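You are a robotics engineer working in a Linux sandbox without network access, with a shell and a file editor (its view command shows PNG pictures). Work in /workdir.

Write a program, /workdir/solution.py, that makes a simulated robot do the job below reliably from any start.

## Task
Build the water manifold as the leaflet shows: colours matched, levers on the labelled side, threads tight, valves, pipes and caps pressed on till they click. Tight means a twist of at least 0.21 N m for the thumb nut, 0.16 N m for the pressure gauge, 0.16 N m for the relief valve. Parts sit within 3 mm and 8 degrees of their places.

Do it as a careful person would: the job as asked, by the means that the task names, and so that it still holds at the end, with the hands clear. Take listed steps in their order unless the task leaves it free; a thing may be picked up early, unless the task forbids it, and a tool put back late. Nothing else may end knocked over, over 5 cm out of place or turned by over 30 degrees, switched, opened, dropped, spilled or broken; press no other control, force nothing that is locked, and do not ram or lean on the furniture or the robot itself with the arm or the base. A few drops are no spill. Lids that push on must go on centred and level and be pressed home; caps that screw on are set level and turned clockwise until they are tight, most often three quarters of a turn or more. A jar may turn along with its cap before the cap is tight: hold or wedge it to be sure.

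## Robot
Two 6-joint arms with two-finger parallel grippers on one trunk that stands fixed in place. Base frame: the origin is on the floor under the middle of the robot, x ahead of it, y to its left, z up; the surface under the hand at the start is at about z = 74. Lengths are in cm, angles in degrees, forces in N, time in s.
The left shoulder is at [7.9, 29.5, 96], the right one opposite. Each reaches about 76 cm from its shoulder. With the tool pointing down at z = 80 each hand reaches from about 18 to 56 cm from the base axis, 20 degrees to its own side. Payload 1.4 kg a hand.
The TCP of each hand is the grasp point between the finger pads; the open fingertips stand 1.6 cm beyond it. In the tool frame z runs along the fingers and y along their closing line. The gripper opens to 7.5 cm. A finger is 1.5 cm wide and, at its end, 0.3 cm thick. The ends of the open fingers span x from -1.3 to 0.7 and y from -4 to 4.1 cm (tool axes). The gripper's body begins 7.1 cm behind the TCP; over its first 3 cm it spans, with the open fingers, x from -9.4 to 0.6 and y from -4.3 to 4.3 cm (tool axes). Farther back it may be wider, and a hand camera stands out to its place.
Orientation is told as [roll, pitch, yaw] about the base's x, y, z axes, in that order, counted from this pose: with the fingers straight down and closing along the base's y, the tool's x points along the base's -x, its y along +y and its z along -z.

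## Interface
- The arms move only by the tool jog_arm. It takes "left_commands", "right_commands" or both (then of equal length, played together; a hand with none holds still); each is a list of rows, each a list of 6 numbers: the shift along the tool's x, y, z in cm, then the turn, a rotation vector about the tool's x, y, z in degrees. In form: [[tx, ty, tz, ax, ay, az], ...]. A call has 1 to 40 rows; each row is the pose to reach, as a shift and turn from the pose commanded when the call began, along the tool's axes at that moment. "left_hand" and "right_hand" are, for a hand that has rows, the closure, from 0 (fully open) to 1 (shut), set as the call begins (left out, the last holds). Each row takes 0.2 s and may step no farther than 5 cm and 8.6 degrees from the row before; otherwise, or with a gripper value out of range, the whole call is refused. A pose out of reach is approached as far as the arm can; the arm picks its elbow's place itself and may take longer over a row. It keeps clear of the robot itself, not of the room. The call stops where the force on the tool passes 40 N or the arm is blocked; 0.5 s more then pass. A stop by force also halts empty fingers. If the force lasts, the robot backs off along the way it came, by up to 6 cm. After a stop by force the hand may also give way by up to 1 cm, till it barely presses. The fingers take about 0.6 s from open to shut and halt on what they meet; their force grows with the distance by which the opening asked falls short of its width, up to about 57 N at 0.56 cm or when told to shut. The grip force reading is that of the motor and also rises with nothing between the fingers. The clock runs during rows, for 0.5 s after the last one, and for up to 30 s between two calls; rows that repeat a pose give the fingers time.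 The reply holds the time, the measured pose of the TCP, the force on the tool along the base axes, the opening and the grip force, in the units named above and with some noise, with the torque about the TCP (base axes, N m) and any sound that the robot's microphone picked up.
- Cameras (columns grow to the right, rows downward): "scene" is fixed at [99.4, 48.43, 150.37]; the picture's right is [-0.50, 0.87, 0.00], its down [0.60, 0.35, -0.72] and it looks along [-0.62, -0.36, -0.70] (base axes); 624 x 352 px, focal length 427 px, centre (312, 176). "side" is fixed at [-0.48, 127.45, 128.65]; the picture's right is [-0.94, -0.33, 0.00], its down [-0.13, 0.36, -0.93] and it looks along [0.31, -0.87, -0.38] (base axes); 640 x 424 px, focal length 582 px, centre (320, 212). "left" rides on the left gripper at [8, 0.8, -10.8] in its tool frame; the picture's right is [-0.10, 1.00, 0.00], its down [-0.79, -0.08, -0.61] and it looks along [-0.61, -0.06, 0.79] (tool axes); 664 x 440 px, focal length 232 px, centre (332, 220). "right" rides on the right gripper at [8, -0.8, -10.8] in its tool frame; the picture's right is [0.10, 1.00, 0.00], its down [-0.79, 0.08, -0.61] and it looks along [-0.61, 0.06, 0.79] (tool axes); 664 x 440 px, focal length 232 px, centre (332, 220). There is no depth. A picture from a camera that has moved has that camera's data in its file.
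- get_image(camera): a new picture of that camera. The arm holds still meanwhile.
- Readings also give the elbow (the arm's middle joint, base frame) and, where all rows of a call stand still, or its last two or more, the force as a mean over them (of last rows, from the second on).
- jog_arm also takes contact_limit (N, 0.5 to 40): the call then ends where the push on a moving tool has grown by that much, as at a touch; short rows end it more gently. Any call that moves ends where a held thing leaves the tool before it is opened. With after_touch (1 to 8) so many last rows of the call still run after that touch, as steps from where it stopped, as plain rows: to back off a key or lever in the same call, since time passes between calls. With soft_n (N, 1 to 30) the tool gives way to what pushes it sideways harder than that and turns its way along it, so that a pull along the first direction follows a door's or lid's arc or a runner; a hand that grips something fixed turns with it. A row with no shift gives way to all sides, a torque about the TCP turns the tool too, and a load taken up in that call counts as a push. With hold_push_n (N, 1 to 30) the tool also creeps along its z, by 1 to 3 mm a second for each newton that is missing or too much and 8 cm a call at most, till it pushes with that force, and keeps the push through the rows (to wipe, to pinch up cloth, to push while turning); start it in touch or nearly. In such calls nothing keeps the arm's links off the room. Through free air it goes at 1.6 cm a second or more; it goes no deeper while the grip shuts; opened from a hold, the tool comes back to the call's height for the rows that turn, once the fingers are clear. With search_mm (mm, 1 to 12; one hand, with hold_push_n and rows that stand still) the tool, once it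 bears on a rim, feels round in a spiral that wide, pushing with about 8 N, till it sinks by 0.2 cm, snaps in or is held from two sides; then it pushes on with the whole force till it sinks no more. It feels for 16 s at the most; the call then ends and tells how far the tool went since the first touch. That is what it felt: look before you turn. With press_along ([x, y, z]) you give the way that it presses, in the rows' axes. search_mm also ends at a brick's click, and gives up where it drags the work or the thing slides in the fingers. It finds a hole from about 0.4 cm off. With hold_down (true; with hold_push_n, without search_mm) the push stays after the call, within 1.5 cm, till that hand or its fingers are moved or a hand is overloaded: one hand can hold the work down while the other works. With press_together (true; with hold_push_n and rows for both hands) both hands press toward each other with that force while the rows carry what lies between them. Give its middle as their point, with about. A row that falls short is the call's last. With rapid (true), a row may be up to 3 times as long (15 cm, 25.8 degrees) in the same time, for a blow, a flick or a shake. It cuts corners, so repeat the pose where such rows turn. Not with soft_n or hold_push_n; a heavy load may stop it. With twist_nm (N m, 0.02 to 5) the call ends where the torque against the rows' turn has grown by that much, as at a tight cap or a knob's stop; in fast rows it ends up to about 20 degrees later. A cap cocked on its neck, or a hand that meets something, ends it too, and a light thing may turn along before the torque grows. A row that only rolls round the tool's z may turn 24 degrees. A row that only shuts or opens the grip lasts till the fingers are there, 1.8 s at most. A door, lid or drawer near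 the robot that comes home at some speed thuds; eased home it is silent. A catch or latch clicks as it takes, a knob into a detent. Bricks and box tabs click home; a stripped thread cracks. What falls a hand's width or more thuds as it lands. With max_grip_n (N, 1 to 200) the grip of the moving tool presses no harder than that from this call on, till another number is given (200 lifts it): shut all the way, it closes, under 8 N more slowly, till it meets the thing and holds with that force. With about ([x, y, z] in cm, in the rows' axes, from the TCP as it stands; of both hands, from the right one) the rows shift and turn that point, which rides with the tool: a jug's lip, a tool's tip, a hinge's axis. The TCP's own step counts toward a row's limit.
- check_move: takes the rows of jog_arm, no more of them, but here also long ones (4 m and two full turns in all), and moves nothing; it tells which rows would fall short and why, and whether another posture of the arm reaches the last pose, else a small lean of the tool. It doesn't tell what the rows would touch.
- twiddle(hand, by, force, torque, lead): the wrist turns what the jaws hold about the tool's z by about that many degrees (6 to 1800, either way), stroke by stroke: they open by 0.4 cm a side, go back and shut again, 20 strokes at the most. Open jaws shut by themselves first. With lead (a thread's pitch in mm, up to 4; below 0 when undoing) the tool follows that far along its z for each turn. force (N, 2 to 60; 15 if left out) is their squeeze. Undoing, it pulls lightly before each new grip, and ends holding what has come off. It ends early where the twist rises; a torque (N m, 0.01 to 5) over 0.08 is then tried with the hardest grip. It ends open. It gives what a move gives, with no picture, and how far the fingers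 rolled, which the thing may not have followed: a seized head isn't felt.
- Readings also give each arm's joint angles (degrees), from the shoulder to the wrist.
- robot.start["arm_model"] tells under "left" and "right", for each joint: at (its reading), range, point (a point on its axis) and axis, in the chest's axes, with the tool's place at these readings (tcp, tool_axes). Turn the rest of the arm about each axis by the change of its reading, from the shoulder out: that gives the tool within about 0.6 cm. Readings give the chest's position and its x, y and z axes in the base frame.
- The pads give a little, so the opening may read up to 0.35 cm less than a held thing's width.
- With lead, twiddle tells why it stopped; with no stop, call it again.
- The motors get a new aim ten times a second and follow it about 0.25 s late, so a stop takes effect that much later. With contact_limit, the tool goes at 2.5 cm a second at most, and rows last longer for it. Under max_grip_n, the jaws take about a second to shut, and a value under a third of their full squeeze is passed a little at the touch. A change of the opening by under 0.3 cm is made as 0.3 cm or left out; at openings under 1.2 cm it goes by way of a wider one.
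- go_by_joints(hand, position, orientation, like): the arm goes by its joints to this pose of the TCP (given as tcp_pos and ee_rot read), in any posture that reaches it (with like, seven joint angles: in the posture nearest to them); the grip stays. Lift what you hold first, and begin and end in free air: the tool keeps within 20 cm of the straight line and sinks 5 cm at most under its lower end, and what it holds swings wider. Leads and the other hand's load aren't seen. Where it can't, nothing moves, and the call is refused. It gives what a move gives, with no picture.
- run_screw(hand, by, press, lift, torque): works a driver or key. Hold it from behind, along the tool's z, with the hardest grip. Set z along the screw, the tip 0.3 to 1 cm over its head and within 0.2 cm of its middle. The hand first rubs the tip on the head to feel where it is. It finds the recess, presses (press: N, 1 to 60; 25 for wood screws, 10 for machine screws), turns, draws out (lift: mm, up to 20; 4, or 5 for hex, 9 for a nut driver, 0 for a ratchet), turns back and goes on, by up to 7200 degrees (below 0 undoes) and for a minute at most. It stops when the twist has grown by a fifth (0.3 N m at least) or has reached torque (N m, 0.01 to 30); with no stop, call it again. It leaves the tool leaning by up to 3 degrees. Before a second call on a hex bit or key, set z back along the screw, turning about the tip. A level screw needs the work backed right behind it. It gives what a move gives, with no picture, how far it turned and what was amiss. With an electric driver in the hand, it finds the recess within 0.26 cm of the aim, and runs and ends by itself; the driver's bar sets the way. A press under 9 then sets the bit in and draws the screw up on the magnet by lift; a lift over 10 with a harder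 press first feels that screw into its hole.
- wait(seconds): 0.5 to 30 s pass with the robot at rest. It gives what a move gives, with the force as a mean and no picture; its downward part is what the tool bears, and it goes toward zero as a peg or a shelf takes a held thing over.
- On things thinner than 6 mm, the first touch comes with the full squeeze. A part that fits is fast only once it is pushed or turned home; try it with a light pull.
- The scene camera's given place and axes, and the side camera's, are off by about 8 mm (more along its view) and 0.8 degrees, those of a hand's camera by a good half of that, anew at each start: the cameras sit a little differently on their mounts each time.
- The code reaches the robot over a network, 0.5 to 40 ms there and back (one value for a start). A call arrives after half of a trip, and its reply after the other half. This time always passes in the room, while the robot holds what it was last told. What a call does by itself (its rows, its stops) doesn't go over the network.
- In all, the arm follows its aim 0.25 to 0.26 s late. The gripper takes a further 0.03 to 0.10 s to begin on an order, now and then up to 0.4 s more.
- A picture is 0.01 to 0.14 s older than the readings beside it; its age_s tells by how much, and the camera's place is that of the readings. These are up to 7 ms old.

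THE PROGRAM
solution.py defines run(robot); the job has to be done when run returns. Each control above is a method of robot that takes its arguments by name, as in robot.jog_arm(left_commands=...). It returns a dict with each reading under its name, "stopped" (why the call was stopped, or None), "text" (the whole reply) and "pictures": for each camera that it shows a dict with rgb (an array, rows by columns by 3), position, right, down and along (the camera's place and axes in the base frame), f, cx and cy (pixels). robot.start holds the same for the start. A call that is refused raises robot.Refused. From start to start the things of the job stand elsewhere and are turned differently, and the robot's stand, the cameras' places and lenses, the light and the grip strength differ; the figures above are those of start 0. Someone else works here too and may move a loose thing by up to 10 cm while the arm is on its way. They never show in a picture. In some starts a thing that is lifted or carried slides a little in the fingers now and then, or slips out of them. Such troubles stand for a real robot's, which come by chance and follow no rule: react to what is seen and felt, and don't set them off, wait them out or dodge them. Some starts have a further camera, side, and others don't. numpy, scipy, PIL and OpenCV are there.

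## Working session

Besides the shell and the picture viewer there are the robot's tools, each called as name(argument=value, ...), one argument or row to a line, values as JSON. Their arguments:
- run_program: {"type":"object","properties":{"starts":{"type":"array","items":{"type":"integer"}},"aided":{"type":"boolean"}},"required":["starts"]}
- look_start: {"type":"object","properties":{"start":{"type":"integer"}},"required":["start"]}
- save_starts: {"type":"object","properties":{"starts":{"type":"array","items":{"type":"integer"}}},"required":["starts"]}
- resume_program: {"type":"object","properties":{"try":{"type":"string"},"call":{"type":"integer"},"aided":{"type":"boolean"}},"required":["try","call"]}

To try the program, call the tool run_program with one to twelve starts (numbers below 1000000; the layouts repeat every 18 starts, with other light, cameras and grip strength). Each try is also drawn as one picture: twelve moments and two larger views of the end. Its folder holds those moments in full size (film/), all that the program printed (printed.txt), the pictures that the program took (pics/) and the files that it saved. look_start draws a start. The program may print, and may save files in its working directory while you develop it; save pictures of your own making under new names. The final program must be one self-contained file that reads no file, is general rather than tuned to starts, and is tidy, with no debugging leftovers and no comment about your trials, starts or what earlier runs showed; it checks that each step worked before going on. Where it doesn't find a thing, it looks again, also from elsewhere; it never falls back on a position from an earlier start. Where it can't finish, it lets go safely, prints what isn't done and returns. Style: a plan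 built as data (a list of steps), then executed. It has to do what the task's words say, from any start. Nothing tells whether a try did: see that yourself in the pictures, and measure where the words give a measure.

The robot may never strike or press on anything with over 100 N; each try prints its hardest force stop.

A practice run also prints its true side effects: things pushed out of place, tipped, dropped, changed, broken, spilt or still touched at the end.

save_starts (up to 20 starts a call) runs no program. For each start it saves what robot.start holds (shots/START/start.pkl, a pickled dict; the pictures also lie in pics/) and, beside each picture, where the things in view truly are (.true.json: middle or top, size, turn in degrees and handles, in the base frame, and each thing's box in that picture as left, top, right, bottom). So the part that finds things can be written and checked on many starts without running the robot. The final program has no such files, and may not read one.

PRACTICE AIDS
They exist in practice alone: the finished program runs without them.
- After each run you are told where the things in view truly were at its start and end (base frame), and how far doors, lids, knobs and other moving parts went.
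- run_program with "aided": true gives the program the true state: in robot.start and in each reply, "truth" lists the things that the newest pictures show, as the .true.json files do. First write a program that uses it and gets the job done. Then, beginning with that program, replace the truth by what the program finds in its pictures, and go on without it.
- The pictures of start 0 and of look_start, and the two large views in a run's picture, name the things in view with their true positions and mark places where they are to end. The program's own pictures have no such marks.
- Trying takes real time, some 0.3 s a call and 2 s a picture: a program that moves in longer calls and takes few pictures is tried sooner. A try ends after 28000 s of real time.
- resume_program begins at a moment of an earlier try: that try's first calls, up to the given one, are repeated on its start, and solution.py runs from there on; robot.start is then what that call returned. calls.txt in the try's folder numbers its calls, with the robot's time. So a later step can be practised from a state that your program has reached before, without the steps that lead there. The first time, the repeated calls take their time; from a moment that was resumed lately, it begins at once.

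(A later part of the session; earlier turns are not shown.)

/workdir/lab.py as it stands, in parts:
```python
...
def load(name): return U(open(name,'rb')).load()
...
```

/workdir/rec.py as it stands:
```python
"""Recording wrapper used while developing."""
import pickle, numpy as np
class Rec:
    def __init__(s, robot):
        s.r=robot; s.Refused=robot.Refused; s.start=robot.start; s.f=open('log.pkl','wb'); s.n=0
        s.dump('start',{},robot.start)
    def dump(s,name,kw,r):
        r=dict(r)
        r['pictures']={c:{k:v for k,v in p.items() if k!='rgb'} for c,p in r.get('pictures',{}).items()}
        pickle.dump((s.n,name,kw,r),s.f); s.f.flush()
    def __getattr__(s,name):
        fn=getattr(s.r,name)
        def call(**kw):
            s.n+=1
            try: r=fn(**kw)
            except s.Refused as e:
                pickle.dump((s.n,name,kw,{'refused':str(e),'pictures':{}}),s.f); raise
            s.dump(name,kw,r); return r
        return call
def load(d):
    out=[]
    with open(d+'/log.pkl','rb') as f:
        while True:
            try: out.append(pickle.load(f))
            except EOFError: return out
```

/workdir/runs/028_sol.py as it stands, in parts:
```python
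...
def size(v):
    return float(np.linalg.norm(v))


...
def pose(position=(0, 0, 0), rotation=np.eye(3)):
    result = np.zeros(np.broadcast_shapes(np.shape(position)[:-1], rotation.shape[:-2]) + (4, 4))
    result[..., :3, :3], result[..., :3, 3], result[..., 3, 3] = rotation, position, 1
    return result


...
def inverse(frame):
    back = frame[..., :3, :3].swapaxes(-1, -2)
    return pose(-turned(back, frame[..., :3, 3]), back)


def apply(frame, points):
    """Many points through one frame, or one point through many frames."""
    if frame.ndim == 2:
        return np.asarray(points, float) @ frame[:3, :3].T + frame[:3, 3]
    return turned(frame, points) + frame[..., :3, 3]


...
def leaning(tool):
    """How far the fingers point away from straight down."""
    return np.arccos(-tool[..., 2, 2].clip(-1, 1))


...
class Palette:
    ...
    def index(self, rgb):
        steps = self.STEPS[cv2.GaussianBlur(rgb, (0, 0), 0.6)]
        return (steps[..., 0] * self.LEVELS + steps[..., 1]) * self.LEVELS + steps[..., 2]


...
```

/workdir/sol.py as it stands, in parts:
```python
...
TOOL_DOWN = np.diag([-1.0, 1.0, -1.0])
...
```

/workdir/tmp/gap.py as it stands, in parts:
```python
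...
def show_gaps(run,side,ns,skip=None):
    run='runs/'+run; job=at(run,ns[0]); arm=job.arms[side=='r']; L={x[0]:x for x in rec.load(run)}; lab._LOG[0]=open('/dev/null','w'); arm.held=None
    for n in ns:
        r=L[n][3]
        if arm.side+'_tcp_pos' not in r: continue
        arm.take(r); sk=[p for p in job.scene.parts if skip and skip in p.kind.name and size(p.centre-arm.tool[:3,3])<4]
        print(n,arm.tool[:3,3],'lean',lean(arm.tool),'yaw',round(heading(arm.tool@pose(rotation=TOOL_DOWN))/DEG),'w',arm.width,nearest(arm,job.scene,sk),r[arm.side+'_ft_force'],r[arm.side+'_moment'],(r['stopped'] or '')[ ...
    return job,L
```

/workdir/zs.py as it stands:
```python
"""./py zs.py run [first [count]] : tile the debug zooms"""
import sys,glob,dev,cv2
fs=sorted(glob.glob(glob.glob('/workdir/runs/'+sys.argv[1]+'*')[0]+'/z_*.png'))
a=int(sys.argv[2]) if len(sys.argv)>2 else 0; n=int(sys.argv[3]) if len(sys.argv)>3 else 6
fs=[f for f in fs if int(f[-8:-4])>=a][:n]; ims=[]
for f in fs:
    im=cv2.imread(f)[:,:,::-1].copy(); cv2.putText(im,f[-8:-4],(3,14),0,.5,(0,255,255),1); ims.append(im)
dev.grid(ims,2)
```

```bash
cd /workdir; W=160 ./lg 028_start47 190 300 "  step\|  sink" | head -30;  W=160 ./lg 028_start47 465 560 "  step\|  sink\|track\|held" | head -14; cat > tmp/q.py <<'E'
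from tmp.gap import *
job,L=show_gaps('028_start47','l',range(227,234),'bar')
arm=job.arms[0]
for n in range(227,234):
    r=L[n][3]; print(r.get('left_joint angles'), L[n][2].get('left_commands',[[]])[-1] and np.round(L[n][2]['left_commands'][-1],2))
print([ (t['name'],t['centre'],t['tilt'],t['yaw']) for t in L[232][3]['truth'] if 'bar' in t['name']]); print(job.scene.leaflet[0][1][:3,3])
E
./py tmp/q.py | sed 's/  */ /g'
```

```text
[190] step [0. 0.] [-0.27 -0.49 0.18 0.01 0.02 5.12] push 0.05 F[6. -4. 0.] T(0.0 -15.0 5.9 t1 y-124)
[191] step [0. 0.] [-0.14 -0.32 0.15 -0.06 0.08 4.75] push -0.07 F[-2. 2. 0.] T(-0.1 -15.0 5.6 t1 y-124)
[192] step [0. 0.] [-0.31 -0.43 0.06 -0.02 -0.03 4.6 ] push 0.08 F[-5. 5. 1.] T(0.0 -15.0 5.5 t1 y-124)
[193] step [0. 0.] [-0.31 -0.43 0.06 0. -0.08 4.11] push -0.11 F[-1. 1. 1.] T(0.0 -15.1 4.9 t1 y-124)
[194] step [0. 0.] [-0.31 -0.43 0.03 0.02 -0.09 3.77] push -0.05 F[-2. 1. 0.] T(0.0 -15.2 4.6 t1 y-124)
[195] sink [-0.31 -0.43 0.13 0.04 -0.09 2.69] push 0.02 F[1. 0. 0.] T(0.0 -15.2 3.5 t1 y-124)
[196] sink [-0.35 -0.37 0.06 -0.01 -0.08 1.56] push -0.04 F[-0. 0. 1.] T(0.0 -15.2 2.4 t1 y-124)
[197] sink [-0.18 -0.26 0.08 0.01 -0.06 0.34] push -0.12 F[0. -0. 1.] T(-0.1 -15.2 1.2 t1 y-124)
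[198] sink [-0.48 -0.54 0.13 0.1 -0.15 0.04] push 0.64 F[-0. -0. 3.] T(0.1 -15.3 0.9 t1 y-124)
[199] sink [-0.39 -0.49 0.11 0.1 -0.13 0.01] push 0.61 F[-4. 3. 4.] T(0.1 -15.3 0.9 t1 y-124)
[204] inspect [50, 10, 9] 69 [-1.46 0.91 -0. 0.1 0.06 0.08] mount 119 147 T(0.0 -15.3 0.9 t0 y-124)
[204] checkpoint == bar sim 275.8 rss 208
[204] carry manifold bar [37.96 4.05 76.33] 1.0 l w5.97 -15>-15
[207] track manifold bar 0.43 0.84 [-0.02 -0.3 0.06 0.09 0.02 -0.08]
[211] track manifold bar 0.39 0.86 [0. -0.21 -0.01 0. -0.01 0.01]
[219] down [0.18 0.34 -0.04 -0.06 0.04 -0.08] open 7.5 F[-1. 1. 4.]
[220] shut 5.94 5.97 [0.08 0.24 0.27 -0.05 0.03 -0.08]
[224] held 762 0.79 [-0.1 -0.28 -0.24 0.04 0. 0.01] | other 760 [-0.1 -0.29 -0.23 0.04 0. 0.01] 5.94
[227] held 684 0.71 [0. -0.5 -0. -0. -0.01 0. ] | other 677 [0.01 -0.54 0. -0.01 -0.01 0.01] 5.94
[227] mount 138 159 [0.03 -0.08 0.08 0.11 0.07 0.1 ]
[233] TROUBLE bar the left hand is held up by something 
[237] held 740 0.77 [0.11 0.16 0.02 -0.01 0. -0.01] | other 744 [0.12 0.36 0.05 0. 0. -0.01] 5.94
[244] step [0. 0.] [0.32 -0.11 0.04 0.1 -0.02 0.81] push -0.25 F[1. -1. -6.] T(-14.4 -0.6 0.6 t0 y-91)
[245] step [0. 0.] [0.12 -0.32 -0.01 0.07 -0. 0.66] push -0.11 F[2. -2. -5.] T(-14.4 -0.6 0.5 t0 y-91)
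[246] step [0. 0.] [0.03 -0.42 -0.03 0.08 -0.04 0.51] push 0.15 F[0. -0. -4.] T(-14.4 -0.6 0.4 t0 y-91)
[247] step [0. 0.] [-0.07 -0.52 -0.1 0.07 -0.04 0.33] push 0.12 F[1. -1. -3.] T(-14.4 -0.6 0.2 t0 y-91)
[248] step [0. 0.] [-0.07 -0.52 -0.05 0.03 -0.06 0.06] push 0.03 F[0. -1. -3.] T(-14.4 -0.6 0.0 t0 y-91)
[249] step [0. 0.] [-0.07 -0.52 -0.07 0.03 -0.06 0.05] push 0.32 F[0. -2. -2.] T(-14.4 -0.6 0.0 t0 y-91)
[250] step [0. 0.] [0.03 -0.52 -0.04 -0. 0. 0.03] push 0.6 F[2. -1. 2.] T(-14.4 -0.6 0.0 t0 y-91)
[251] sink [-0.17 -1.12 -0.28 -0.06 0.12 0.1 ] push 0.56 F[5. -5. -3.] T(-14.5 -0.4 0.0 t1 y-92)
[465] mount 148 171 [0.04 -0.04 0.01 0.04 -0.01 0.08]
[481] step [0. 0.] [-0.07 0.29 -0.11 -0.05 -0. 0.76] push -0.43 F[2. -2. -6.] T(-19.0 6.5 0.7 t3 y-94)
[482] step [0. 0.] [-0.28 -0.09 -0.05 0.13 -0.11 0.71] push 0.25 F[-0. -0. -5.] T(-18.9 6.4 0.7 t2 y-94)
[483] step [0. 0.] [-0.38 -0.19 -0.14 0.03 -0.03 0.5 ] push 0.33 F[2. -4. -6.] T(-18.9 6.5 0.5 t2 y-94)
[484] step [0. 0.] [-0.38 -0.09 -0.16 -0.02 -0.01 0.24] push 0.04 F[-0. -0. -4.] T(-19.0 6.5 0.3 t2 y-94)
[485] step [0. 0.] [-0.29 -0.19 -0.11 0.02 0.03 0.13] push 0.19 F[-1. -0. -3.] T(-18.9 6.5 0.1 t2 y-94)
[486] step [0. 0.] [-0.02 -0.41 0. 0.1 0.12 0.04] push 0.21 F[0. 0. -1.] T(-18.9 6.6 0.0 t3 y-94)
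[487] step [0. 0.] [-0.02 -0.41 -0.01 0.08 0.09 0.03] push 0.5 F[-1. 1. 2.] T(-18.9 6.6 0.0 t3 y-94)
[488] step [0. 0.] [-0.02 -0.41 -0.11 0.08 0.07 0.02] push 0.79 F[-0. 2. 5.] T(-18.9 6.6 0.0 t3 y-94)
[489] sink [-0.06 -1.11 -0.11 0.08 0.11 0.07] push 0.54 F[3. -0. 0.] T(-18.9 6.7 0.0 t3 y-94)
[490] sink [-0.19 -1.6 -0.17 0.07 0.21 0.1 ] push 0.52 F[4. -2. 1.] T(-18.9 6.7 -0.1 t3 y-94)
[491] sink [-0.22 -2.1 -0.16 0.11 0.32 0.1 ] push 0.49 F[2. -4. 2.] T(-18.9 6.8 -0.1 t3 y-94)
[492] sink [-0.23 -2.2 -0.22 0.05 0.39 0.07] push 0.47 F[2. -2. 2.] T(-19.0 6.9 -0.1 t3 y-95)
[495] checkpoint == bar sim 544.8 rss 208
228 [50.42 4.58 84.25] lean -13 yaw 0 w 5.94 [(7.72, 'plate0', [0.6, -3.0, 1.6]), (8.52, 'table', [0.6, -3.0, 1.6]), (9.32, 'plate2', [-0.5, -5.1, -4.8])] [2.8, -2.5, -1.6] [-0.16, 0.05, -0.07] 
229 [50.52 4.72 84.26] lean -13 yaw 0 w 5.94 [(7.73, 'plate0', [0.6, -3.0, 1.6]), (8.53, 'table', [0.6, -3.0, 1.6]), (9.38, 'plate1', [-0.5, 5.1, -4.8])] [-9.5, 4.1, -4.8] [-0.18, -0.04, -0.01] 
230 [50.84 5.18 84.41] lean -13 yaw 0 w 5.94 [(7.85, 'plate0', [0.6, -3.0, 1.6]), (8.65, 'table', [0.6, -3.0, 1.6]), (9.4, 'plate1', [-0.9, 4.6, -3.8])] [-12.3, 7.5, -6.7] [-0.13, -0.03, -0.01] 
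231 [51.09 5.21 84.71] lean -13 yaw 0 w 5.94 [(8.13, 'plate0', [0.6, -3.0, 1.6]), (8.93, 'table', [0.6, -3.0, 1.6]), (9.34, 'plate1', [-0.9, 4.6, -3.8])] [-5.0, 3.3, -6.2] [-0.04, 0.01, -0.01] 
232 [51.14 5.15 84.87] lean -14 yaw 0 w 5.94 [(8.31, 'plate0', [0.6, -3.0, 1.6]), (9.11, 'table', [0.6, -3.0, 1.6]), (9.37, 'plate1', [-0.9, 4.6, -3.8])] [-11.9, 7.3, -8.4] [-0.05, -0.06, 0.05] 
233 [50.84 5.15 84.24] lean -13 yaw 0 w 5.94 [(7.69, 'plate0', [0.6, -3.0, 1.6]), (8.49, 'table', [0.6, -3.0, 1.6]), (9.29, 'plate1', [-0.5, 5.1, -4.8])] [1.1, -0.3, -1.0] [-0.26, 0.05, -0.02] 
None []
[30.3, 59.1, 0.0, 46.7, 62.7, 96.2, 30.4] [ 0.14 0.08 1.09 -0.06 0.41 -0.07]
[30.0, 59.7, 0.0, 45.5, 63.6, 96.2, 30.4] [-0.59 0.13 -0.52 0.02 -0.65 -0.27]
[29.5, 60.6, 0.0, 43.4, 65.1, 96.6, 30.4] [-0.56 0.03 -0.57 0.09 -0.79 -0.23]
[29.7, 60.6, 0.0, 42.7, 65.5, 97.1, 30.4] [-0.3 -0.33 -0.54 0.38 -0.79 -0. ]
[29.8, 59.9, 0.0, 43.8, 64.5, 97.1, 30.5] [-0.05 -0.35 -0.36 0.52 -0.55 -0.02]
[29.7, 60.3, 0.0, 44.4, 64.4, 96.5, 30.6] [ 1.59 0.87 2.22 -1.74 3.42 0.41]
[('manifold bar', [49.4, 4.5, 82.3], 2, -90.0)]
[66.29 -2.29 74. ]
```

```bash
cd /workdir; W=175 ./lg 028_start48 1660 1730 | awk '!/  step/ || NR%3==0' | tail -32; W=175 ./lg 028_start48 424 428;  W=175 ./lg 028_start48 497 512 "found"; ./py zs.py 028_start48 425 2; cp tmp/a.png tmp/b.png; ./py zs.py 028_start48 1675 4; ./py - <<'E'
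import cv2,numpy as np
cv2.imwrite('tmp/a.png',np.vstack([cv2.imread('tmp/b.png'),cv2.imread('tmp/a.png')]))
E
```

```text
[1695] step [0.17 -0.17] [-1.01 -0.83 -0.56 -0.19 -0.34 1.42] push 0.69 F[-5. -0. 4.] T(-0.3 2.7 10.8 t12 y10)
[1696] step [0.23 -0.1 ] [-1.06 -0.59 -0.91 -0.06 -0.35 1.39] push 0.66 F[-3. 1. 2.] T(-0.2 2.6 10.8 t13 y10)
[1697] step [0.25 -0.02] [-1.4 -0.5 -1.05 0.16 -0.26 1.39] push 0.68 F[-3. 1. 3.] T(0.0 2.8 10.8 t14 y9)
[1698] step [0.25 0.06] [-1.4 -0.54 -1.06 0.23 -0.21 1.41] push 0.71 F[-1. -0. 4.] T(0.0 2.8 10.8 t14 y9)
[1699] step [0.22 0.14] [-1.51 -0.8 -1.2 0.28 -0.06 1.41] push 0.69 F[-2. -1. 3.] T(0.1 3.0 10.8 t14 y9)
[1700] step [0.17 0.21] [-1.53 -0.93 -1.21 0.35 0.15 1.43] push 0.71 F[-1. -1. 3.] T(0.1 3.2 10.8 t14 y9)
[1701] step [0.1 0.25] [-0.79 -0.2 -0.66 -0.06 0.62 0.79] push 0.06 F[0. 1. 3.] T(-0.2 3.6 10.1 t15 y10)
[1702] sink [-0.7 -1.36 -0.55 0.39 0.65 0.45] push 0.48 F[0. -1. 0.] T(0.1 3.7 9.8 t15 y10)
[1703] sink [-0.77 -1.82 -0.48 0.71 0.61 0.21] push 0.56 F[-0. 0. 1.] T(0.4 3.6 9.6 t15 y10)
[1704] sink [-0.58 -1.36 -0.35 0.74 0.65 -0.37] push 0.22 F[-1. 0. -0.] T(0.5 3.7 9.0 t15 y10)
[1705] sink [-0.32 -0.75 -0.2 0.71 0.72 -0.94] push 0.03 F[-1. 2. 2.] T(0.4 3.8 8.4 t15 y10)
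[1706] sink [-0.38 -1.22 -0.05 0.98 0.7 -1.38] push 0.16 F[1. 0. 2.] T(0.7 3.8 8.0 t17 y10)
[1707] sink [-0.26 -1.34 0.03 1.14 0.68 -1.69] push 0.3 F[-1. 2. 1.] T(1.0 3.7 7.5 t27 y-19)
[1708] sink [-0.36 -1.39 -0.04 1.31 0.62 -1.95] push 0.33 F[-2. 0. 2.] T(1.2 3.6 7.3 t27 y-19)
[1709] sink [-0.56 -1.27 -0.06 1.3 0.55 -2.03] push 0.52 F[-5. 1. 4.] T(1.2 3.6 7.2 t27 y-19)
[1710] sink [-0.9 -1.08 -0.38 1.29 0.46 -2.07] push 0.54 F[-4. 0. 4.] T(1.3 3.6 7.2 t26 y-19)
[1710] most push 18
[1711] press 6 [0.45 -0.21 -0.13 1.3 0.66 -2.28] trim [0.44 0.51 -0.06] F[-3. 1. 6.] [-0.1 -0.05 -0.02] None T(1.3 3.7 6.9 t28 y-19)
[1712] press 8 [0.49 0.16 -0.31 1.41 0.78 -2.29] trim [0.14 0.51 -0.18] F[-4. -0. 9.] [-0.06 -0.07 0.1 ] None T(1.3 3.7 6.9 t28 y-19)
[1713] press 10 [0.32 -0. -0.44 1.41 0.71 -2.31] trim [-0.13 0.33 -0.2 ] F[1. 2. 12.] [-0.05 0.07 0.06] None T(1.3 3.7 6.8 t28 y-19)
[1714] press 13 [-0.06 -0.12 -0.73 1.3 0.56 -2.33] trim [-0.28 0.25 -0.15] F[-1. -0. 12.] [-0.2 0.02 0.01] None T(1.3 3.7 6.8 t27 y-19)
[1715] press 16 [-0.26 -0.04 -0.79 1.26 0.51 -2.27] trim [-0.21 0.25 0.05] F[1. 0. 17.] [-0.11 0.12 0.01] None T(1.3 3.7 6.8 t27 y-19)
[1716] press 18 [-0.35 -0.04 -0.97 1.21 0.45 -2.24] trim [-0.06 0.2 0.24] F[-1. 1. 16.] [-0.52 -0.07 -0.14] None T(1.3 3.7 6.8 t27 y-19)
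[1717] press 18 [-0.27 -0.18 -0.83 1.26 0.51 -2.22] trim [0.11 0.16 0.49] F[-0. 0. 18.] [-0.31 0.16 -0.07] None T(1.3 3.7 6.8 t27 y-19)
[1718] press 18 [-0.26 -0.13 -0.73 1.21 0.46 -2.28] trim [0.22 0.2 0.64] F[1. 1. 17.] [-0.47 0. -0.17] None T(1.3 3.7 6.8 t27 y-19)
[1719] press 11 [-0.13 -0.48 -0.18 1.35 0.52 -2.31] trim [0.31 0.2 0.72] F[-1. 2. 11.] [-0.21 -0.01 -0.15] None T(1.4 3.7 6.8 t27 y-19)
[1720] press 5 [0.03 -0.48 -0.04 1.43 0.75 -2.36] trim [0.32 0.39 0.5 ] F[-2. 0. 5.] [-0.03 0.06 0.06] None T(1.3 3.7 6.8 t27 y-19)
[1721] press 0 [0.23 -0.05 0.01 1.3 0.68 -2.4 ] trim [0.25 0.54 0.25] F[2. 1. -1.] [-0.1 -0.18 -0.06] None T(1.3 3.7 6.8 t27 y-19)
[1726] inspect [0, 0, 0] 40 [0. 0. 0. 0. 0. 0.] mount 104 379 T(1.3 3.7 6.8 t27 y-20)
[1729] inspect [0, 0, 0] 124 [-0.69 0.11 -0. 0. 0.01 0.01] mount 392 809 T(1.3 3.7 6.8 t27 y-20)
[1729] TROUBLE pipe 2 the red pipe is not on its place 
[1729] checkpoint == pipe 2 sim 2349.0 rss 205
[424] found thumb nut [25.46 33.23 75.17] 1.0 0.82 0.91
[424] survey 4 missing [] trays {1: array([0. , -4.5, 33. ]), -1: array([0. , -6.5 , -32.25])}
[424] carry thumb nut [25.46 33.23 75.17] 1.0 l w2.72 -15>-15
[427] TROUBLE thumb nut at the far end the thumb nut is not where it was 
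[427] checkpoint == thumb nut at the far end sim 610.1 rss 205
[497] survey 18 missing [] trays {1: array([0. , -4.5, 33. ]), -1: array([0. , -6.5 , -32.25])}
[497] carry thumb nut [25.37 33.11 75.16] 1.0 l w2.72 -10>-10
[504] track thumb nut 0.96 0.97 [-0.02 0. 0. 0.02 -0.04 0.11]
[510] !! left stopped in row 1 (left hand): the force on the tool passed its limit at 44 N (the readings are from after the stop) [-1.2 0. 6. ]
[510] TROUBLE thumb nut at the far end the left arm was stopped: stopped in row 1 (left hand): the force on the tool passed its limit at 44 N (the readings are from after the 
[512] checkpoint == thumb nut at the far end sim 729.4 rss 205
[512] carry thumb nut [25.53 33.26 75.39] 1.0 l w2.72 -10>-10
```

View /workdir/tmp/a.png

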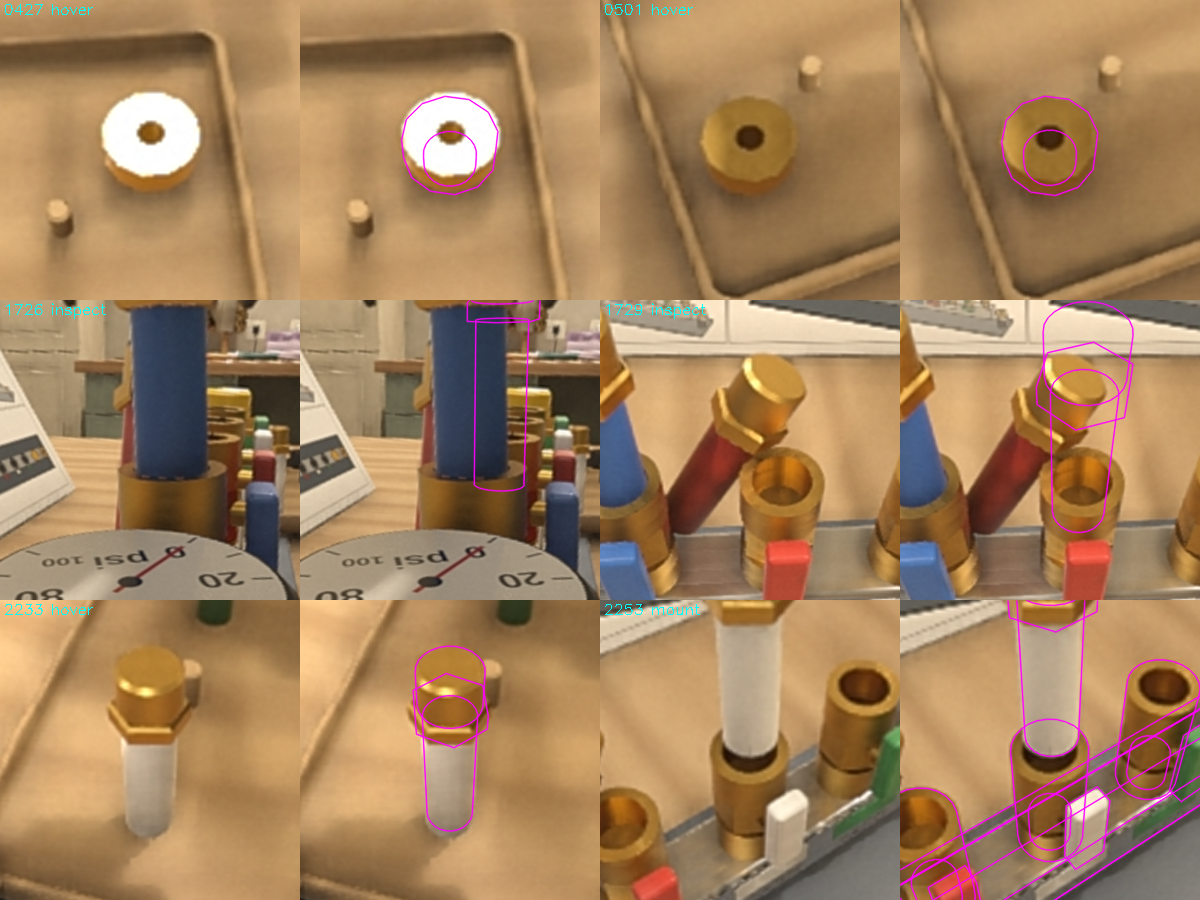

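```bash
cd /workdir; W=175 ./lg 028_start48 1630 1676 | head -22; cat > tmp/q.py <<'E'
from tmp.gap import *
job,L=show_gaps('028_start48','l',range(505,512),'nut')
for n in range(505,511):
    r=L[n][3]; c=L[n][2].get('left_commands'); print(r.get('left_joint angles'), len(c),np.round(c[-1],2), [ (t['centre'],t['tilt']) for t in r['truth'] if 'nut' in t['name'] and t['centre'][1]>25])
job,L=show_gaps('028_start51','l',range(181,187),'spacer')
for n in range(181,187):
    r=L[n][3]; c=L[n][2].get('left_commands'); print(r.get('left_joint angles'), c and (len(c),np.round(c[-1],2)), [ (t['centre'],t['tilt']) for t in r.get('truth',[]) if 'spacer' in t['name'] and t['centre'][1]>25])
E
./py tmp/q.py | sed 's/  */ /g' | cut -c1-230
```

```text
[1630] step [-0.15 0.24] [-1.57 -0.78 -0.37 0.08 0.52 1.4 ] push 0.72 F[2. 0. 4.] T(-0.1 3.3 10.8 t8 y12)
[1631] step [-0.22 0.19] [-1.62 -0.85 0. 0.09 0.38 1.39] push 0.7 F[2. 1. 4.] T(0.0 3.2 10.8 t9 y12)
[1632] step [-0.27 0.12] [-1.51 -1.35 0.08 0.03 0.26 1.38] push 0.71 F[5. 0. 3.] T(-0.1 3.2 10.8 t10 y12)
[1633] step [-0.29 0.04] [-1.27 -1.51 -0.11 -0.31 0.13 1.39] push 0.72 F[2. 2. 4.] T(-0.5 3.1 10.8 t12 y12)
[1634] step [-0.3 -0.04] [-1.18 -1.43 -0.19 -0.35 0.13 1.38] push 0.69 F[1. 0. 3.] T(-0.5 3.1 10.8 t12 y12)
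[1635] step [-0.28 -0.13] [-0.96 -1.46 -0.03 -0.33 0.13 1.35] push 0.68 F[2. 1. 4.] T(-0.5 3.0 10.8 t12 y12)
[1636] step [-0.23 -0.2 ] [-0.85 -1.38 0.08 -0.36 0.05 1.35] push 0.7 F[0. 3. 4.] T(-0.5 3.0 10.8 t13 y12)
[1637] step [-0.17 -0.26] [-0.73 -1.22 0.11 -0.44 -0.33 1.35] push 0.72 F[1. 2. 3.] T(-0.6 2.6 10.8 t14 y12)
[1638] step [-0.1 -0.3] [-0.52 -0.66 0.07 -0.42 -0.33 1.34] push 0.68 F[-4. 2. 2.] T(-0.5 2.6 10.8 t14 y12)
[1639] step [-0.02 -0.32] [-0.9 -0.78 -0.04 -0.16 -0.55 1.29] push 0.65 F[-1. 1. 3.] T(-0.3 2.5 10.8 t15 y12)
[1640] step [0.07 -0.31] [-1.03 -0.73 -0.18 -0.08 -0.53 1.27] push 0.67 F[-1. -0. 2.] T(-0.2 2.5 10.8 t16 y12)
[1641] step [0.15 -0.29] [-1.43 -0.41 -0.39 -0. -0.39 1.27] push 0.68 F[-2. -0. 2.] T(-0.1 2.6 10.8 t15 y11)
[1642] step [0.22 -0.24] [-1.49 -0.16 -0.48 0.1 -0.39 1.26] push 0.68 F[-2. 0. 4.] T(-0.1 2.6 10.8 t15 y11)
[1643] step [0.28 -0.18] [-1.63 0.01 -0.49 0.11 -0.32 1.29] push 0.72 F[-2. -1. 2.] T(0.0 2.7 10.8 t16 y11)
[1644] step [0.32 -0.11] [-1.5 -0.29 -0.52 0.42 -0.13 1.3 ] push 0.72 F[-4. 1. 2.] T(0.3 2.9 10.8 t16 y11)
[1648] held 53 0.37 [0.08 -0.04 -0.1 -0.03 -0.03 -0.06] | other 103 [0.2 16.38 -0.1 0.8 -0.03 -1.27] 2.14
[1648] mount 182 263 [0.05 0.25 -0.52 0.05 -0.06 0.18]
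[1651] held 84 0.58 [0.03 -0.05 -0.32 -0. -0.02 0.01] | other 74 [0.03 2.89 -0.26 0.06 -0.02 -0.11] 2.14
[1651] mount 152 248 [0.02 0.06 -0.59 0.06 -0.01 0.14]
[1661] step [0. 0.] [0.07 -0.36 -0.02 0.09 -0.05 2.37] push -0.27 F[3. 2. -0.] T(0.0 2.5 11.8 t1 y12)
[1662] step [0. 0.] [-0.02 -0.54 -0.12 0.17 -0.1 2.15] push -0.19 F[2. 0. 0.] T(0.1 2.5 11.5 t2 y12)
[1663] step [0. 0.] [0.08 -0.4 0.05 0.06 -0.03 1.82] push -0.03 F[-1. 1. 1.] T(0.0 2.5 11.2 t1 y12)
505 [25.4 32.83 77.38] lean -10 yaw 75 w 4.0 [(0.42, 'tray2', [0.6, 2.0, 1.6]), (0.79, 'trunk0', [0.7, 4.8, -9.0]), (1.27, 'tray0', [0.6, 2.0, 1.6])] [-3.0, -1.0, 12.6] [0.04, 0.27, 0.04] 
506 [25.41 32.83 77.32] lean -10 yaw 75 w 4.0 [(0.37, 'tray2', [0.6, 2.0, 1.6]), (0.85, 'trunk0', [0.7, 4.8, -9.0]), (1.2, 'tray0', [0.6, -2.0, 1.6])] [-4.1, -0.1, 17.4] [0.04, 0.4, -0.01] 
507 [25.43 32.83 77.25] lean -10 yaw 74 w 4.0 [(0.31, 'tray2', [0.6, 2.0, 1.6]), (0.93, 'trunk0', [0.7, 4.8, -9.0]), (1.13, 'tray0', [0.6, -2.0, 1.6])] [-2.1, 0.3, 27.6] [-0.04, 0.69, 0.03] 
508 [25.34 32.79 77.15] lean -9 yaw 74 w 4.03 [(0.22, 'tray2', [0.6, 2.0, 1.6]), (0.89, 'trunk0', [0.7, 4.8, -9.0]), (1.01, 'tray0', [0.6, -2.0, 1.6])] [-1.4, 2.1, 31.5] [-0.03, 0.86, -0.05] 
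509 [25.18 32.75 77.02] lean -9 yaw 74 w 4.03 [(0.11, 'tray2', [0.6, 2.0, 1.6]), (0.78, 'trunk0', [0.7, 4.8, -9.0]), (0.88, 'tray0', [0.6, -2.0, 1.6])] [-3.1, -0.1, 36.7] [-0.05, 1.03, 0.06] 
510 [25.39 32.78 77.36] lean -9 yaw 74 w 4.0 [(0.44, 'tray2', [0.6, 2.0, 1.6]), (0.97, 'trunk0', [0.7, 4.8, -9.0]), (1.22, 'tray0', [0.6, -2.0, 1.6])] [-1.2, 0.0, 6.0] [-0.01, 0.2, -0.02] stopped in row 1 (left hand): the force on
511 [25.72 32.74 77.42] lean -9 yaw 74 w 4.99 [(0.48, 'tray2', [0.6, 2.5, 1.6]), (0.79, 'trunk0', [0.6, 5.5, -6.4]), (1.31, 'tray0', [0.6, -2.5, 1.6])] [0.3, 0.4, 5.1] [-0.02, 0.12, -0.02] 
[-13.8, 2.2, 0.0, 157.3, 14.4, 100.2, 60.8] 3 [ 0.4 0.08 1.62 -0. -0. -0. ] [([23.8, 33.5, 75.2], 0)]
[-13.7, 2.8, 0.0, 156.9, 14.6, 100.2, 60.7] 1 [ 0.1 -0.02 0.38 -0.08 0.02 -0.05] [([23.8, 33.5, 75.2], 0)]
[-13.6, 3.4, 0.0, 156.5, 14.9, 100.2, 60.7] 1 [ 0.09 -0.02 0.32 0.08 -0.07 -0.18] [([23.8, 33.5, 75.2], 0)]
[-13.5, 3.8, 0.0, 156.5, 14.7, 100.2, 60.7] 1 [ 0.08 0.01 0.27 0.21 -0.16 -0.23] [([23.8, 33.5, 75.2], 0)]
[-13.5, 4.1, 0.0, 156.7, 14.6, 100.2, 60.7] 1 [-0. -0.05 0.21 0.35 -0.25 -0.27] [([23.8, 33.5, 75.2], 0)]
[-13.6, 3.4, 0.0, 156.1, 15.8, 100.1, 60.4] 1 [-0.09 -0.17 0.12 0.47 -0.34 -0.38] [([23.8, 33.5, 75.2], 0)]
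182 [29.16 32.2 76.91] lean -41 yaw 59 w 4.79 [(0.04, 'tray2', [0.6, 2.4, 1.6]), (0.83, 'tray0', [0.6, -2.4, 1.6]), (1.23, 'table', [0.6, -2.4, 1.6])] [-4.3, -5.2, 20.5] [0.17, 0.54, 0.24] 
183 [29.15 32.27 76.78] lean -42 yaw 58 w 4.8 [(-0.05, 'tray2', [0.6, 2.4, 1.6]), (0.69, 'tray0', [0.6, -2.4, 1.6]), (1.09, 'table', [0.6, -2.4, 1.6])] [-5.4, -8.5, 27.5] [0.31, 0.73, 0.27] 
184 [29.01 32.31 76.57] lean -42 yaw 58 w 4.8 [(-0.19, 'tray2', [0.6, 2.4, 1.6]), (0.47, 'tray0', [0.6, -2.4, 1.6]), (0.87, 'table', [0.6, -2.4, 1.6])] [-8.0, -7.6, 31.6] [0.32, 0.82, 0.3] 
185 [29.02 32.51 76.9 ] lean -43 yaw 56 w 4.79 [(0.11, 'tray2', [0.6, 2.4, 1.6]), (0.77, 'tray0', [0.6, -2.4, 1.6]), (1.17, 'table', [0.6, -2.4, 1.6])] [-1.0, -1.4, 3.2] [0.16, 0.09, 0.02] stopped in row 1 (left hand): the force o
186 [29. 32.49 76.92] lean -43 yaw 56 w 5.78 [(0.22, 'tray2', [0.6, 2.9, 1.6]), (0.77, 'tray0', [0.6, -2.9, 1.6]), (1.17, 'table', [0.6, -2.9, 1.6])] [0.4, 0.3, -0.3] [0.04, 0.0, 0.01] 
None None [([28.3, 32.3, 75.5], 0)]
[14.6, 8.8, 0.0, 157.7, 1.6, 129.8, 69.5] (3, array([ 1.37, -0.12, 1.55, -0. , -0. , -0. ])) [([28.3, 32.3, 75.5], 0)]
[15.4, 9.5, 0.0, 157.8, 0.9, 130.9, 69.6] (1, array([ 0.58, 0.05, 0.33, 0.04, 0.43, -0.43])) [([28.3, 32.3, 75.5], 0)]
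[15.4, 10.3, 0.0, 157.9, 0.5, 131.0, 69.7] (1, array([ 0.5 , 0.06, 0.26, 0.03, 0.92, -0.72])) [([28.3, 32.3, 75.5], 0)]
[15.7, 9.7, 0.0, 157.7, 1.4, 132.1, 69.1] (1, array([ 0.37, -0.05, 0.16, 0.19, 0.94, -0.86])) [([28.4, 32.4, 75.5], 0)]
[15.9, 9.7, 0.0, 157.7, 1.5, 132.2, 69.1] (2, array([0., 0., 0., 0., 0., 0.])) [([28.4, 32.4, 75.5], 0)]
```

```bash
cd /workdir; cat > tmp/st.py <<'E'
import re,glob,sys,numpy as np,collections
pat=sys.argv[1]
def nums(s): return [float(x) for x in re.findall(r'-?\d+\.?\d*(?:e-?\d+)?',s)]
S=collections.defaultdict(list)
for run in sorted(glob.glob('/workdir/runs/'+pat)):
    lines=open(run+'/dbg.txt').read().split('\n'); name=None; carry=''; i=0
    while i<len(lines):
        l=lines[i]
        if 'checkpoint ==' in l: name=l.split('== ')[1].split(' real')[0]
        if ' carry ' in l: carry=' '.join(l.split(']')[2].split()[1:4])
        if ' mount ' in l and 'inspect' not in l and i+1<len(lines) and ' step ' in lines[i+1]:
            j=i+1
            while j<len(lines) and ' step ' in lines[j]: j+=1
            st=lines[i+1:j]; v=[nums(s.split('step')[1].split('push')[0]) for s in st]
            T=[re.search(r'T\((.*)\)',s) for s in st]; T=[nums(t[1]) if t else None for t in T]
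            k=min(2,len(st)-1)
            S[name.split()[0]].append((run[-2:],int(l[1:l.index(']')]),name,carry,len(st),np.array(v[k][5:7]),T[k],v[min(5,len(st)-1)][7],np.array(v[-1][5:7])))
            i=j
        else: i+=1
for kind,rows in S.items():
    print('==',kind,len(rows),'steps',sorted(r[4] for r in rows))
    for run,n,name,carry,ns,at,T,h,end in rows:
        if ns>10:
            y={'spacer':15.2,'thumb':15.2}.get(kind); e=''
            if T:
                ys=[15.21,-15.21] if y else [0] if kind=='bar' else [6.76,2.25,-2.25,-6.76]
                e=(np.array([T[0]+(1.27 if kind=='bar' else .54 if kind=='valve' else 0),min((T[1]-a for a in ys),key=abs)])-at).round(2),int(T[3])
            print('  ',run,n,name[-9:],carry,ns,'bias,tilt',e,'h',h,'end',end)
E
./py tmp/st.py '028_start*' | sed 's/array//g; s/  */ /g'
```

```text
== spacer 20 steps [5, 5, 5, 5, 5, 6, 6, 6, 6, 6, 6, 6, 6, 6, 6, 6, 6, 6, 7, 13]
 50 199 e far end l w2.17 -35>-35 13 bias,tilt (([0.06, 0.06]), 0) h 4.76 end [-0.13 0.03]
== bar 8 steps [6, 7, 7, 7, 7, 7, 7, 9]
== thumb 19 steps [5, 6, 6, 6, 7, 7, 7, 8, 13, 20, 22, 25, 27, 29, 29, 35, 57, 57, 58]
 43 296 inlet end l w2.72 0>0 27 bias,tilt (([ 0.04, -0.15]), 0) h 1.88 end [-0.15 0.21]
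 44 334 inlet end l w2.72 10>10 58 bias,tilt (([0.01, 0.04]), 26) h 2.47 end [ 0.06 -0.09]
 44 402 inlet end l w2.72 10>10 57 bias,tilt (([0.05, 0.03]), 26) h 2.43 end [ 0.05 -0.09]
 44 466 inlet end l w2.72 10>10 57 bias,tilt (([0.09, 0.01]), 26) h 2.38 end [ 0.04 -0.1 ]
 44 686 e far end r w2.72 15>15 29 bias,tilt (([0.23, 0.07]), 0) h 2.01 end [-0.35 -0. ]
 45 320 inlet end l w2.72 -20>-20 22 bias,tilt (([0. , 0.09]), 0) h 1.9 end [-0.1 -0.09]
 45 529 e far end r w2.72 -15>-15 13 bias,tilt (([ 0.09, -0.09]), 0) h 2.04 end [0.09 0.03]
 46 489 e far end r w2.72 -15>-15 20 bias,tilt (([-0.2 , -0.03]), 1) h 2.04 end [0.1 0.03]
 48 273 inlet end l w2.72 5>5 25 bias,tilt (([ 0.06, -0.14]), 0) h 1.94 end [-0.02 0.24]
 48 748 e far end r w2.72 -20>-20 29 bias,tilt (([ 0.11, -0.08]), 1) h 2.1 end [-0.2 0.13]
 50 510 e far end r w2.72 -20>-20 35 bias,tilt (([0.33, 0.01]), 0) h 2.11 end [-0.19 -0.05]
== pressure 7 steps [5, 5, 6, 6, 9, 22, 42]
 42 505 ure gauge l w4.55 -15>-15 22 bias,tilt h 1.24 end [-0.04 -0.19]
 46 662 ure gauge r w4.55 0>0 42 bias,tilt h 1.44 end [0.21 0.12]
== relief 5 steps [6, 18, 20, 26, 31]
 42 643 ief valve l w2.75 -20>-20 20 bias,tilt h 1.29 end [ 0.16 -0.07]
 43 716 ief valve r w2.75 -25>-25 18 bias,tilt h 1.19 end [-0.09 0.02]
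 44 928 ief valve r w2.75 -5>-5 26 bias,tilt h 1.11 end [0.18 0.24]
 50 847 ief valve r w2.75 -15>-15 31 bias,tilt h 1.13 end [-0.04 0.18]
== valve 16 steps [6, 6, 6, 6, 6, 6, 6, 6, 6, 6, 6, 7, 7, 7, 7, 7]
== pipe 13 steps [4, 4, 5, 6, 6, 6, 13, 16, 22, 25, 41, 47, 57]
 42 1210 pipe 3 r w1.8 33>-55 13 bias,tilt (([0.25, 0.34]), 6) h 1.49 end [-0.03 -0.01]
 48 1586 pipe 2 l w1.8 38>-50 57 bias,tilt (([-0.05, 0.24]), 0) h 1.35 end [ 0.42 -0.13]
 48 1651 pipe 2 l w1.8 38>-50 41 bias,tilt (([-0.06, 0.28]), 1) h 1.42 end [-0.06 0.62]
 48 2253 pipe 3 l w1.8 -20>-20 16 bias,tilt (([ 0.2 , -0.22]), 2) h 1.77 end [-0.66 0.38]
 48 2314 pipe 4 r w1.8 -20>-20 25 bias,tilt h 1.66 end [-0.09 -0.03]
 50 1225 pipe 1 r w1.8 -40>-40 22 bias,tilt (([0.15, 0.07]), 3) h 1.55 end [-0.33 -0.39]
 50 1313 pipe 2 r w1.8 33>-55 47 bias,tilt (([-0.07, -0.02]), 0) h 1.48 end [0. 0.36]
== cap 8 steps [4, 5, 5, 5, 6, 6, 6, 10]
```

```bash
cd /workdir; cat > tmp/sl.py <<'E'
"""true changes of the held part in the told tool frame while the fingers are shut and no push is on"""
import rec,glob,sys
from lab import *
for run in sorted(glob.glob('/workdir/runs/'+sys.argv[1])):
    L=rec.load(run); prev={}
    log_lines=open(run+'/dbg.txt').read().split('\n')
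    tags={}
    for l in log_lines:
        if l.startswith('[') and ']' in l and l[1:l.index(']')].isdigit(): tags.setdefault(int(l[1:l.index(']')]),[]).append(l.split(']',1)[1].split()[0])
    for n,name,kw,r in L:
        if name!='jog_arm' or 'truth' not in r: continue
        side='left' if 'left_commands' in kw else 'right'
        T=pose(r[side+'_tcp_pos'],Rotation.from_euler('xyz',r[side+'_ee_rot'],degrees=True).as_matrix()@TOOL_DOWN)
        c=[t for t in r['truth'] if size(np.array(t['centre'])-T[:3,3])<6.5 and 'plate' not in t['name']]
        if r[side+'_gripper_force']<25 or not c or set(tags.get(n,[]))&{'step','sink','press','stroke','tighten'}: prev.pop(side,None); continue
        t=min(c,key=lambda t:size(np.array(t['centre'])-apply(T,Z*2)))
        loc=apply(inverse(T),np.array(t['centre'])); ln=np.degrees(leaning(T))
        if side in prev and prev[side][0]==t['name'] and T[2,3]>0:
            d=loc-prev[side][1]
            if size(d)>0.55 and len(kw[side+'_commands'])>0: print(run[-2:],n,t['name'],'moved',d.round(1),'tilt',prev[side][2],'->',t['tilt'],'lean %.0f->%.0f'%(prev[side][3],ln),'rows',len(kw[side+'_commands']),'w',prev[side][4],r[side+'_width'])
        prev[side]=(t['name'],loc,t['tilt'],ln,r[side+'_width'])
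E
./py tmp/sl.py '02[678]_start*' | sed 's/  */ /g' | head -50; ./py - <<'E'
import rec
L=rec.load('runs/028_start48'); print(L[407][3].get('truth',L[406][3].get('truth'))[2])
E
```

```text
36 175 spacer sleeve moved [0.3 1. 0.4] tilt 1 -> 1 lean 29->32 rows 37 w 2.02 2.02
36 388 thumb nut moved [-0.3 0.6 0.4] tilt 1 -> 1 lean 3->1 rows 28 w 2.65 2.65
36 417 thumb nut moved [-0.3 1. -0.3] tilt 2 -> 1 lean 15->14 rows 20 w 2.66 2.66
36 905 blue lever valve moved [ 0.6 -0.5 -0.5] tilt 90 -> 1 lean 34->56 rows 27 w 3.46 3.46
36 950 red lever valve moved [-0.1 -0.2 0.8] tilt 91 -> 89 lean 3->1 rows 40 w 4.99 4.99
36 982 red lever valve moved [ 0.4 -0.1 -0.5] tilt 90 -> 2 lean 34->55 rows 26 w 3.46 3.46
36 1011 red lever valve moved [ 0.4 -0.6 0. ] tilt 2 -> 2 lean 56->59 rows 12 w 3.46 3.46
36 1102 green lever valve moved [-0.1 0.6 0.5] tilt 90 -> 90 lean 7->6 rows 30 w 3.46 3.46
36 1135 green lever valve moved [ 0.6 0. -0.5] tilt 90 -> 2 lean 34->57 rows 28 w 3.46 3.46
36 1365 red pipe moved [-1.3 -0.1 -0.3] tilt 86 -> 2 lean 35->54 rows 26 w 1.73 1.73
36 1668 test cap moved [ 0.4 -0.4 0.3] tilt 3 -> 1 lean 34->37 rows 19 w 2.57 2.57
36 1729 test cap moved [ 0.4 -0.4 0.2] tilt 3 -> 2 lean 29->31 rows 20 w 2.57 2.57
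36 1852 test cap moved [-0.2 -0.2 -1.1] tilt 0 -> 0 lean 16->15 rows 2 w 2.59 2.59
36 1854 test cap moved [0.5 0.1 0.2] tilt 0 -> 0 lean 15->16 rows 1 w 2.59 2.59
36 1855 test cap moved [-0.4 0. -0.4] tilt 0 -> 0 lean 16->15 rows 1 w 2.59 2.59
37 174 spacer sleeve moved [0.4 1.1 0. ] tilt 0 -> 0 lean 13->12 rows 20 w 2.08 2.08
37 209 spacer sleeve moved [-2.4 0.6 0.1] tilt 0 -> 1 lean 23->28 rows 40 w 2.05 2.05
37 214 spacer sleeve moved [ 1.7 1. -0.9] tilt 0 -> 0 lean 28->22 rows 30 w 2.05 2.05
37 252 spacer sleeve moved [-0.7 0.9 -0.4] tilt 1 -> 0 lean 7->7 rows 17 w 2.08 2.08
42 805 red lever valve moved [-0.3 -0.1 0.8] tilt 87 -> 1 lean 41->45 rows 36 w 3.42 3.42
42 967 green lever valve moved [-0.3 -0.3 0.5] tilt 88 -> 1 lean 42->45 rows 33 w 3.46 3.42
42 1118 red pipe moved [-0.9 -0.5 -0.8] tilt 87 -> 1 lean 43->46 rows 29 w 2.13 2.13
42 1203 white pipe moved [ 1.3 -0.8 0.3] tilt 93 -> 5 lean 31->59 rows 23 w 1.67 1.67
42 1348 test cap moved [-0.1 0.1 -0.6] tilt 1 -> 1 lean 17->17 rows 20 w 2.58 2.58
42 1401 test cap moved [ 0. -0.4 -1. ] tilt 3 -> 0 lean 30->28 rows 31 w 2.58 2.58
42 1451 test cap moved [ 0.1 -0.1 -0.8] tilt 2 -> 1 lean 33->33 rows 26 w 2.58 2.58
42 1534 test cap moved [-0.2 -0.1 -0.8] tilt 0 -> 0 lean 18->18 rows 1 w 2.58 2.58
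44 237 spacer sleeve moved [ 0.7 -0.2 0.2] tilt 1 -> 1 lean 34->35 rows 36 w 1.98 1.98
44 1090 red lever valve moved [-0.1 -0.1 0.6] tilt 91 -> 90 lean 15->16 rows 38 w 3.46 3.46
44 1124 red lever valve moved [-0.4 0.2 0.3] tilt 87 -> 1 lean 42->44 rows 26 w 3.46 3.46
44 1349 green lever valve moved [-0.3 -0. 0.7] tilt 89 -> 1 lean 43->44 rows 29 w 3.46 3.46
45 185 spacer sleeve moved [0. 0.7 0.2] tilt 1 -> 1 lean 26->24 rows 20 w 2.09 2.09
45 311 thumb nut moved [0.5 0.3 0. ] tilt 1 -> 0 lean 19->21 rows 17 w 2.69 2.69
45 450 thumb nut moved [0.7 0.4 0.4] tilt 0 -> 0 lean 6->4 rows 22 w 2.67 2.67
45 522 thumb nut moved [-0.6 -0.2 -0.3] tilt 2 -> 0 lean 13->12 rows 18 w 2.5 2.5
46 230 spacer sleeve moved [-0.2 0.3 -0.4] tilt 1 -> 1 lean 5->5 rows 17 w 2.09 2.09
46 314 thumb nut moved [ 0.2 0.5 -0.1] tilt 2 -> 0 lean 18->20 rows 21 w 2.59 2.56
46 484 thumb nut moved [-0.3 0.6 -0.4] tilt 2 -> 1 lean 15->16 rows 18 w 2.52 2.52
48 138 spacer sleeve moved [0.1 0.6 0.1] tilt 1 -> 1 lean 6->7 rows 15 w 2.05 2.05
48 184 spacer sleeve moved [0.6 1.1 0.3] tilt 0 -> 1 lean 22->23 rows 33 w 2.0 2.0
48 702 thumb nut moved [0.9 0.7 0.3] tilt 0 -> 0 lean 5->5 rows 20 w 2.6 2.6
48 740 thumb nut moved [-0. -0.7 -0.2] tilt 2 -> 1 lean 15->19 rows 16 w 2.53 2.51
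48 1113 blue lever valve moved [ 0.2 0.7 -0. ] tilt 1 -> 1 lean 2->2 rows 16 w 2.32 2.32
48 1164 red lever valve moved [-0.6 0.4 0.1] tilt 91 -> 90 lean 1->13 rows 27 w 4.99 4.99
48 1275 white lever valve moved [0.1 0.8 0.3] tilt 1 -> 3 lean 5->7 rows 18 w 2.32 2.32
48 1395 green lever valve moved [ 0.1 -0.3 0.5] tilt 89 -> 2 lean 41->51 rows 32 w 3.45 3.45
48 1425 green lever valve moved [-0.3 0.5 0.1] tilt 1 -> 1 lean 10->13 rows 17 w 2.32 2.32
48 1492 blue pipe moved [-1.2 -0. 0.2] tilt 0 -> 1 lean 42->41 rows 20 w 2.14 2.14
48 1550 red pipe moved [-0.4 0.8 1.4] tilt 86 -> 84 lean 16->18 rows 25 w 1.96 1.38
48 1580 red pipe moved [0.7 0. 0.2] tilt 88 -> 0 lean 38->49 rows 32 w 2.14 2.14
{'name': 'spacer sleeve', 'centre': [40.5, -6.3, 76.0], 'size': [2.2, 2.2, 2.2], 'yaw': 73.0, 'tilt': 0, 'foot_top_z': [74.9, 77.1]}
```

```bash
cd /workdir; cat > tmp/hs.py <<'E'
import re,glob,sys,numpy as np
def nums(s): return [float(x) for x in re.findall(r'-?\d+\.?\d*(?:e-?\d+)?',s)]
for run in sorted(glob.glob('/workdir/runs/'+sys.argv[1])):
    lines=open(run+'/dbg.txt').read().split('\n'); what=''
    for i,l in enumerate(lines):
        if ' carry ' in l: what=' '.join(l.split('carry')[1].split('[')[0].split()[-2:])+' '+' '.join(l.split(']')[2].split()[1:4])
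        if '  held ' in l:
            a,b=l.split('held')[1].split('| other'); a=nums(a); b=nums(b)
            took=b[0]>1.15*a[0]+3; d=np.array(b[1:7] if took else a[2:8])
            if np.linalg.norm(d[3:])>.4 or abs(d[1])>3 or a[1]<.3:
                nxt=next((re.search(r'T\((.*)\)',x)[1].split()[3] for x in lines[i:i+8] if ' step ' in x and 'T(' in x),'')
                print(run[-2:],l.split(']')[0][1:],what,'hits',int(a[0]),a[1],int(b[0]),'TOOK' if took else '',d.round(1).tolist(),'w',b[7],nxt)
E
./py tmp/hs.py '02[78]_start*' | cut -c1-150
```

```text
43 709 relief valve r w2.75 -25>-25 hits 42 0.39 61 TOOK [-0.3, 4.6, 0.0, 0.2, 0.0, -0.2] w 2.62 
43 847 lever valve l w5.0 22>22 hits 90 0.69 39  [0.3, 4.0, -0.4, -0.0, -0.0, 0.0] w 4.97 t90
44 330 thumb nut l w2.72 10>10 hits 24 0.53 32 TOOK [-0.1, 25.6, 0.1, 0.3, 0.0, -0.2] w 2.66 t26
48 991 relief valve r w2.75 -39>45 hits 42 0.66 54 TOOK [0.0, 4.9, -0.0, 0.2, 0.0, 0.4] w 2.69 
48 1163 lever valve l w5.0 2>2 hits 108 0.81 112  [-0.2, -9.8, 0.7, -0.0, 0.0, 0.0] w 4.99 t90
48 1549 red pipe r w1.55 -22>-22 hits 22 0.19 11  [0.1, -0.2, 0.5, -0.0, 0.0, 0.0] w 1.96 t86
48 1648 red pipe l w1.8 38>-50 hits 53 0.37 103 TOOK [0.2, 16.4, -0.1, 0.8, -0.0, -1.3] w 2.14 t1
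49 486 thumb nut r w2.72 10>10 hits 16 0.34 25 TOOK [-0.0, 15.2, -0.2, -0.1, 0.0, 0.1] w 2.67 t166
50 300 thumb nut l w2.72 10>10 hits 22 0.48 31 TOOK [0.0, 16.3, 0.1, -0.4, -0.0, 0.8] w 2.68 t16
```

```bash
cd /workdir; cat > tmp/q.py <<'E'
import re,glob,cv2,numpy as np,os
ims=[]
for run in sorted(glob.glob('runs/028_start*')):
    what=''
    N=[]
    for l in open(run+'/dbg.txt'):
        if ' carry ' in l: what=l; N.append((int(l[1:l.index(']')]),'nut' in l))
    k=0
    for f in sorted(glob.glob(run+'/z_*.png')):
        n=int(f[-8:-4]); c=[x for x in N if x[0]<n]
        if c and c[-1][1] and k<8:
            im=cv2.imread(f)[60:240,60:240].copy(); im=cv2.resize(im,(100,100),interpolation=cv2.INTER_AREA); cv2.putText(im,f'{run[-2:]} {n}',(2,10),0,.35,(0,255,255),1); ims.append(im); k+=1
while len(ims)%12: ims.append(ims[0]*0)
cv2.imwrite('tmp/a.png',np.vstack([np.hstack(ims[i:i+12]) for i in range(0,len(ims),12)]))
E
./py tmp/q.py
```

```text
(no output)
```

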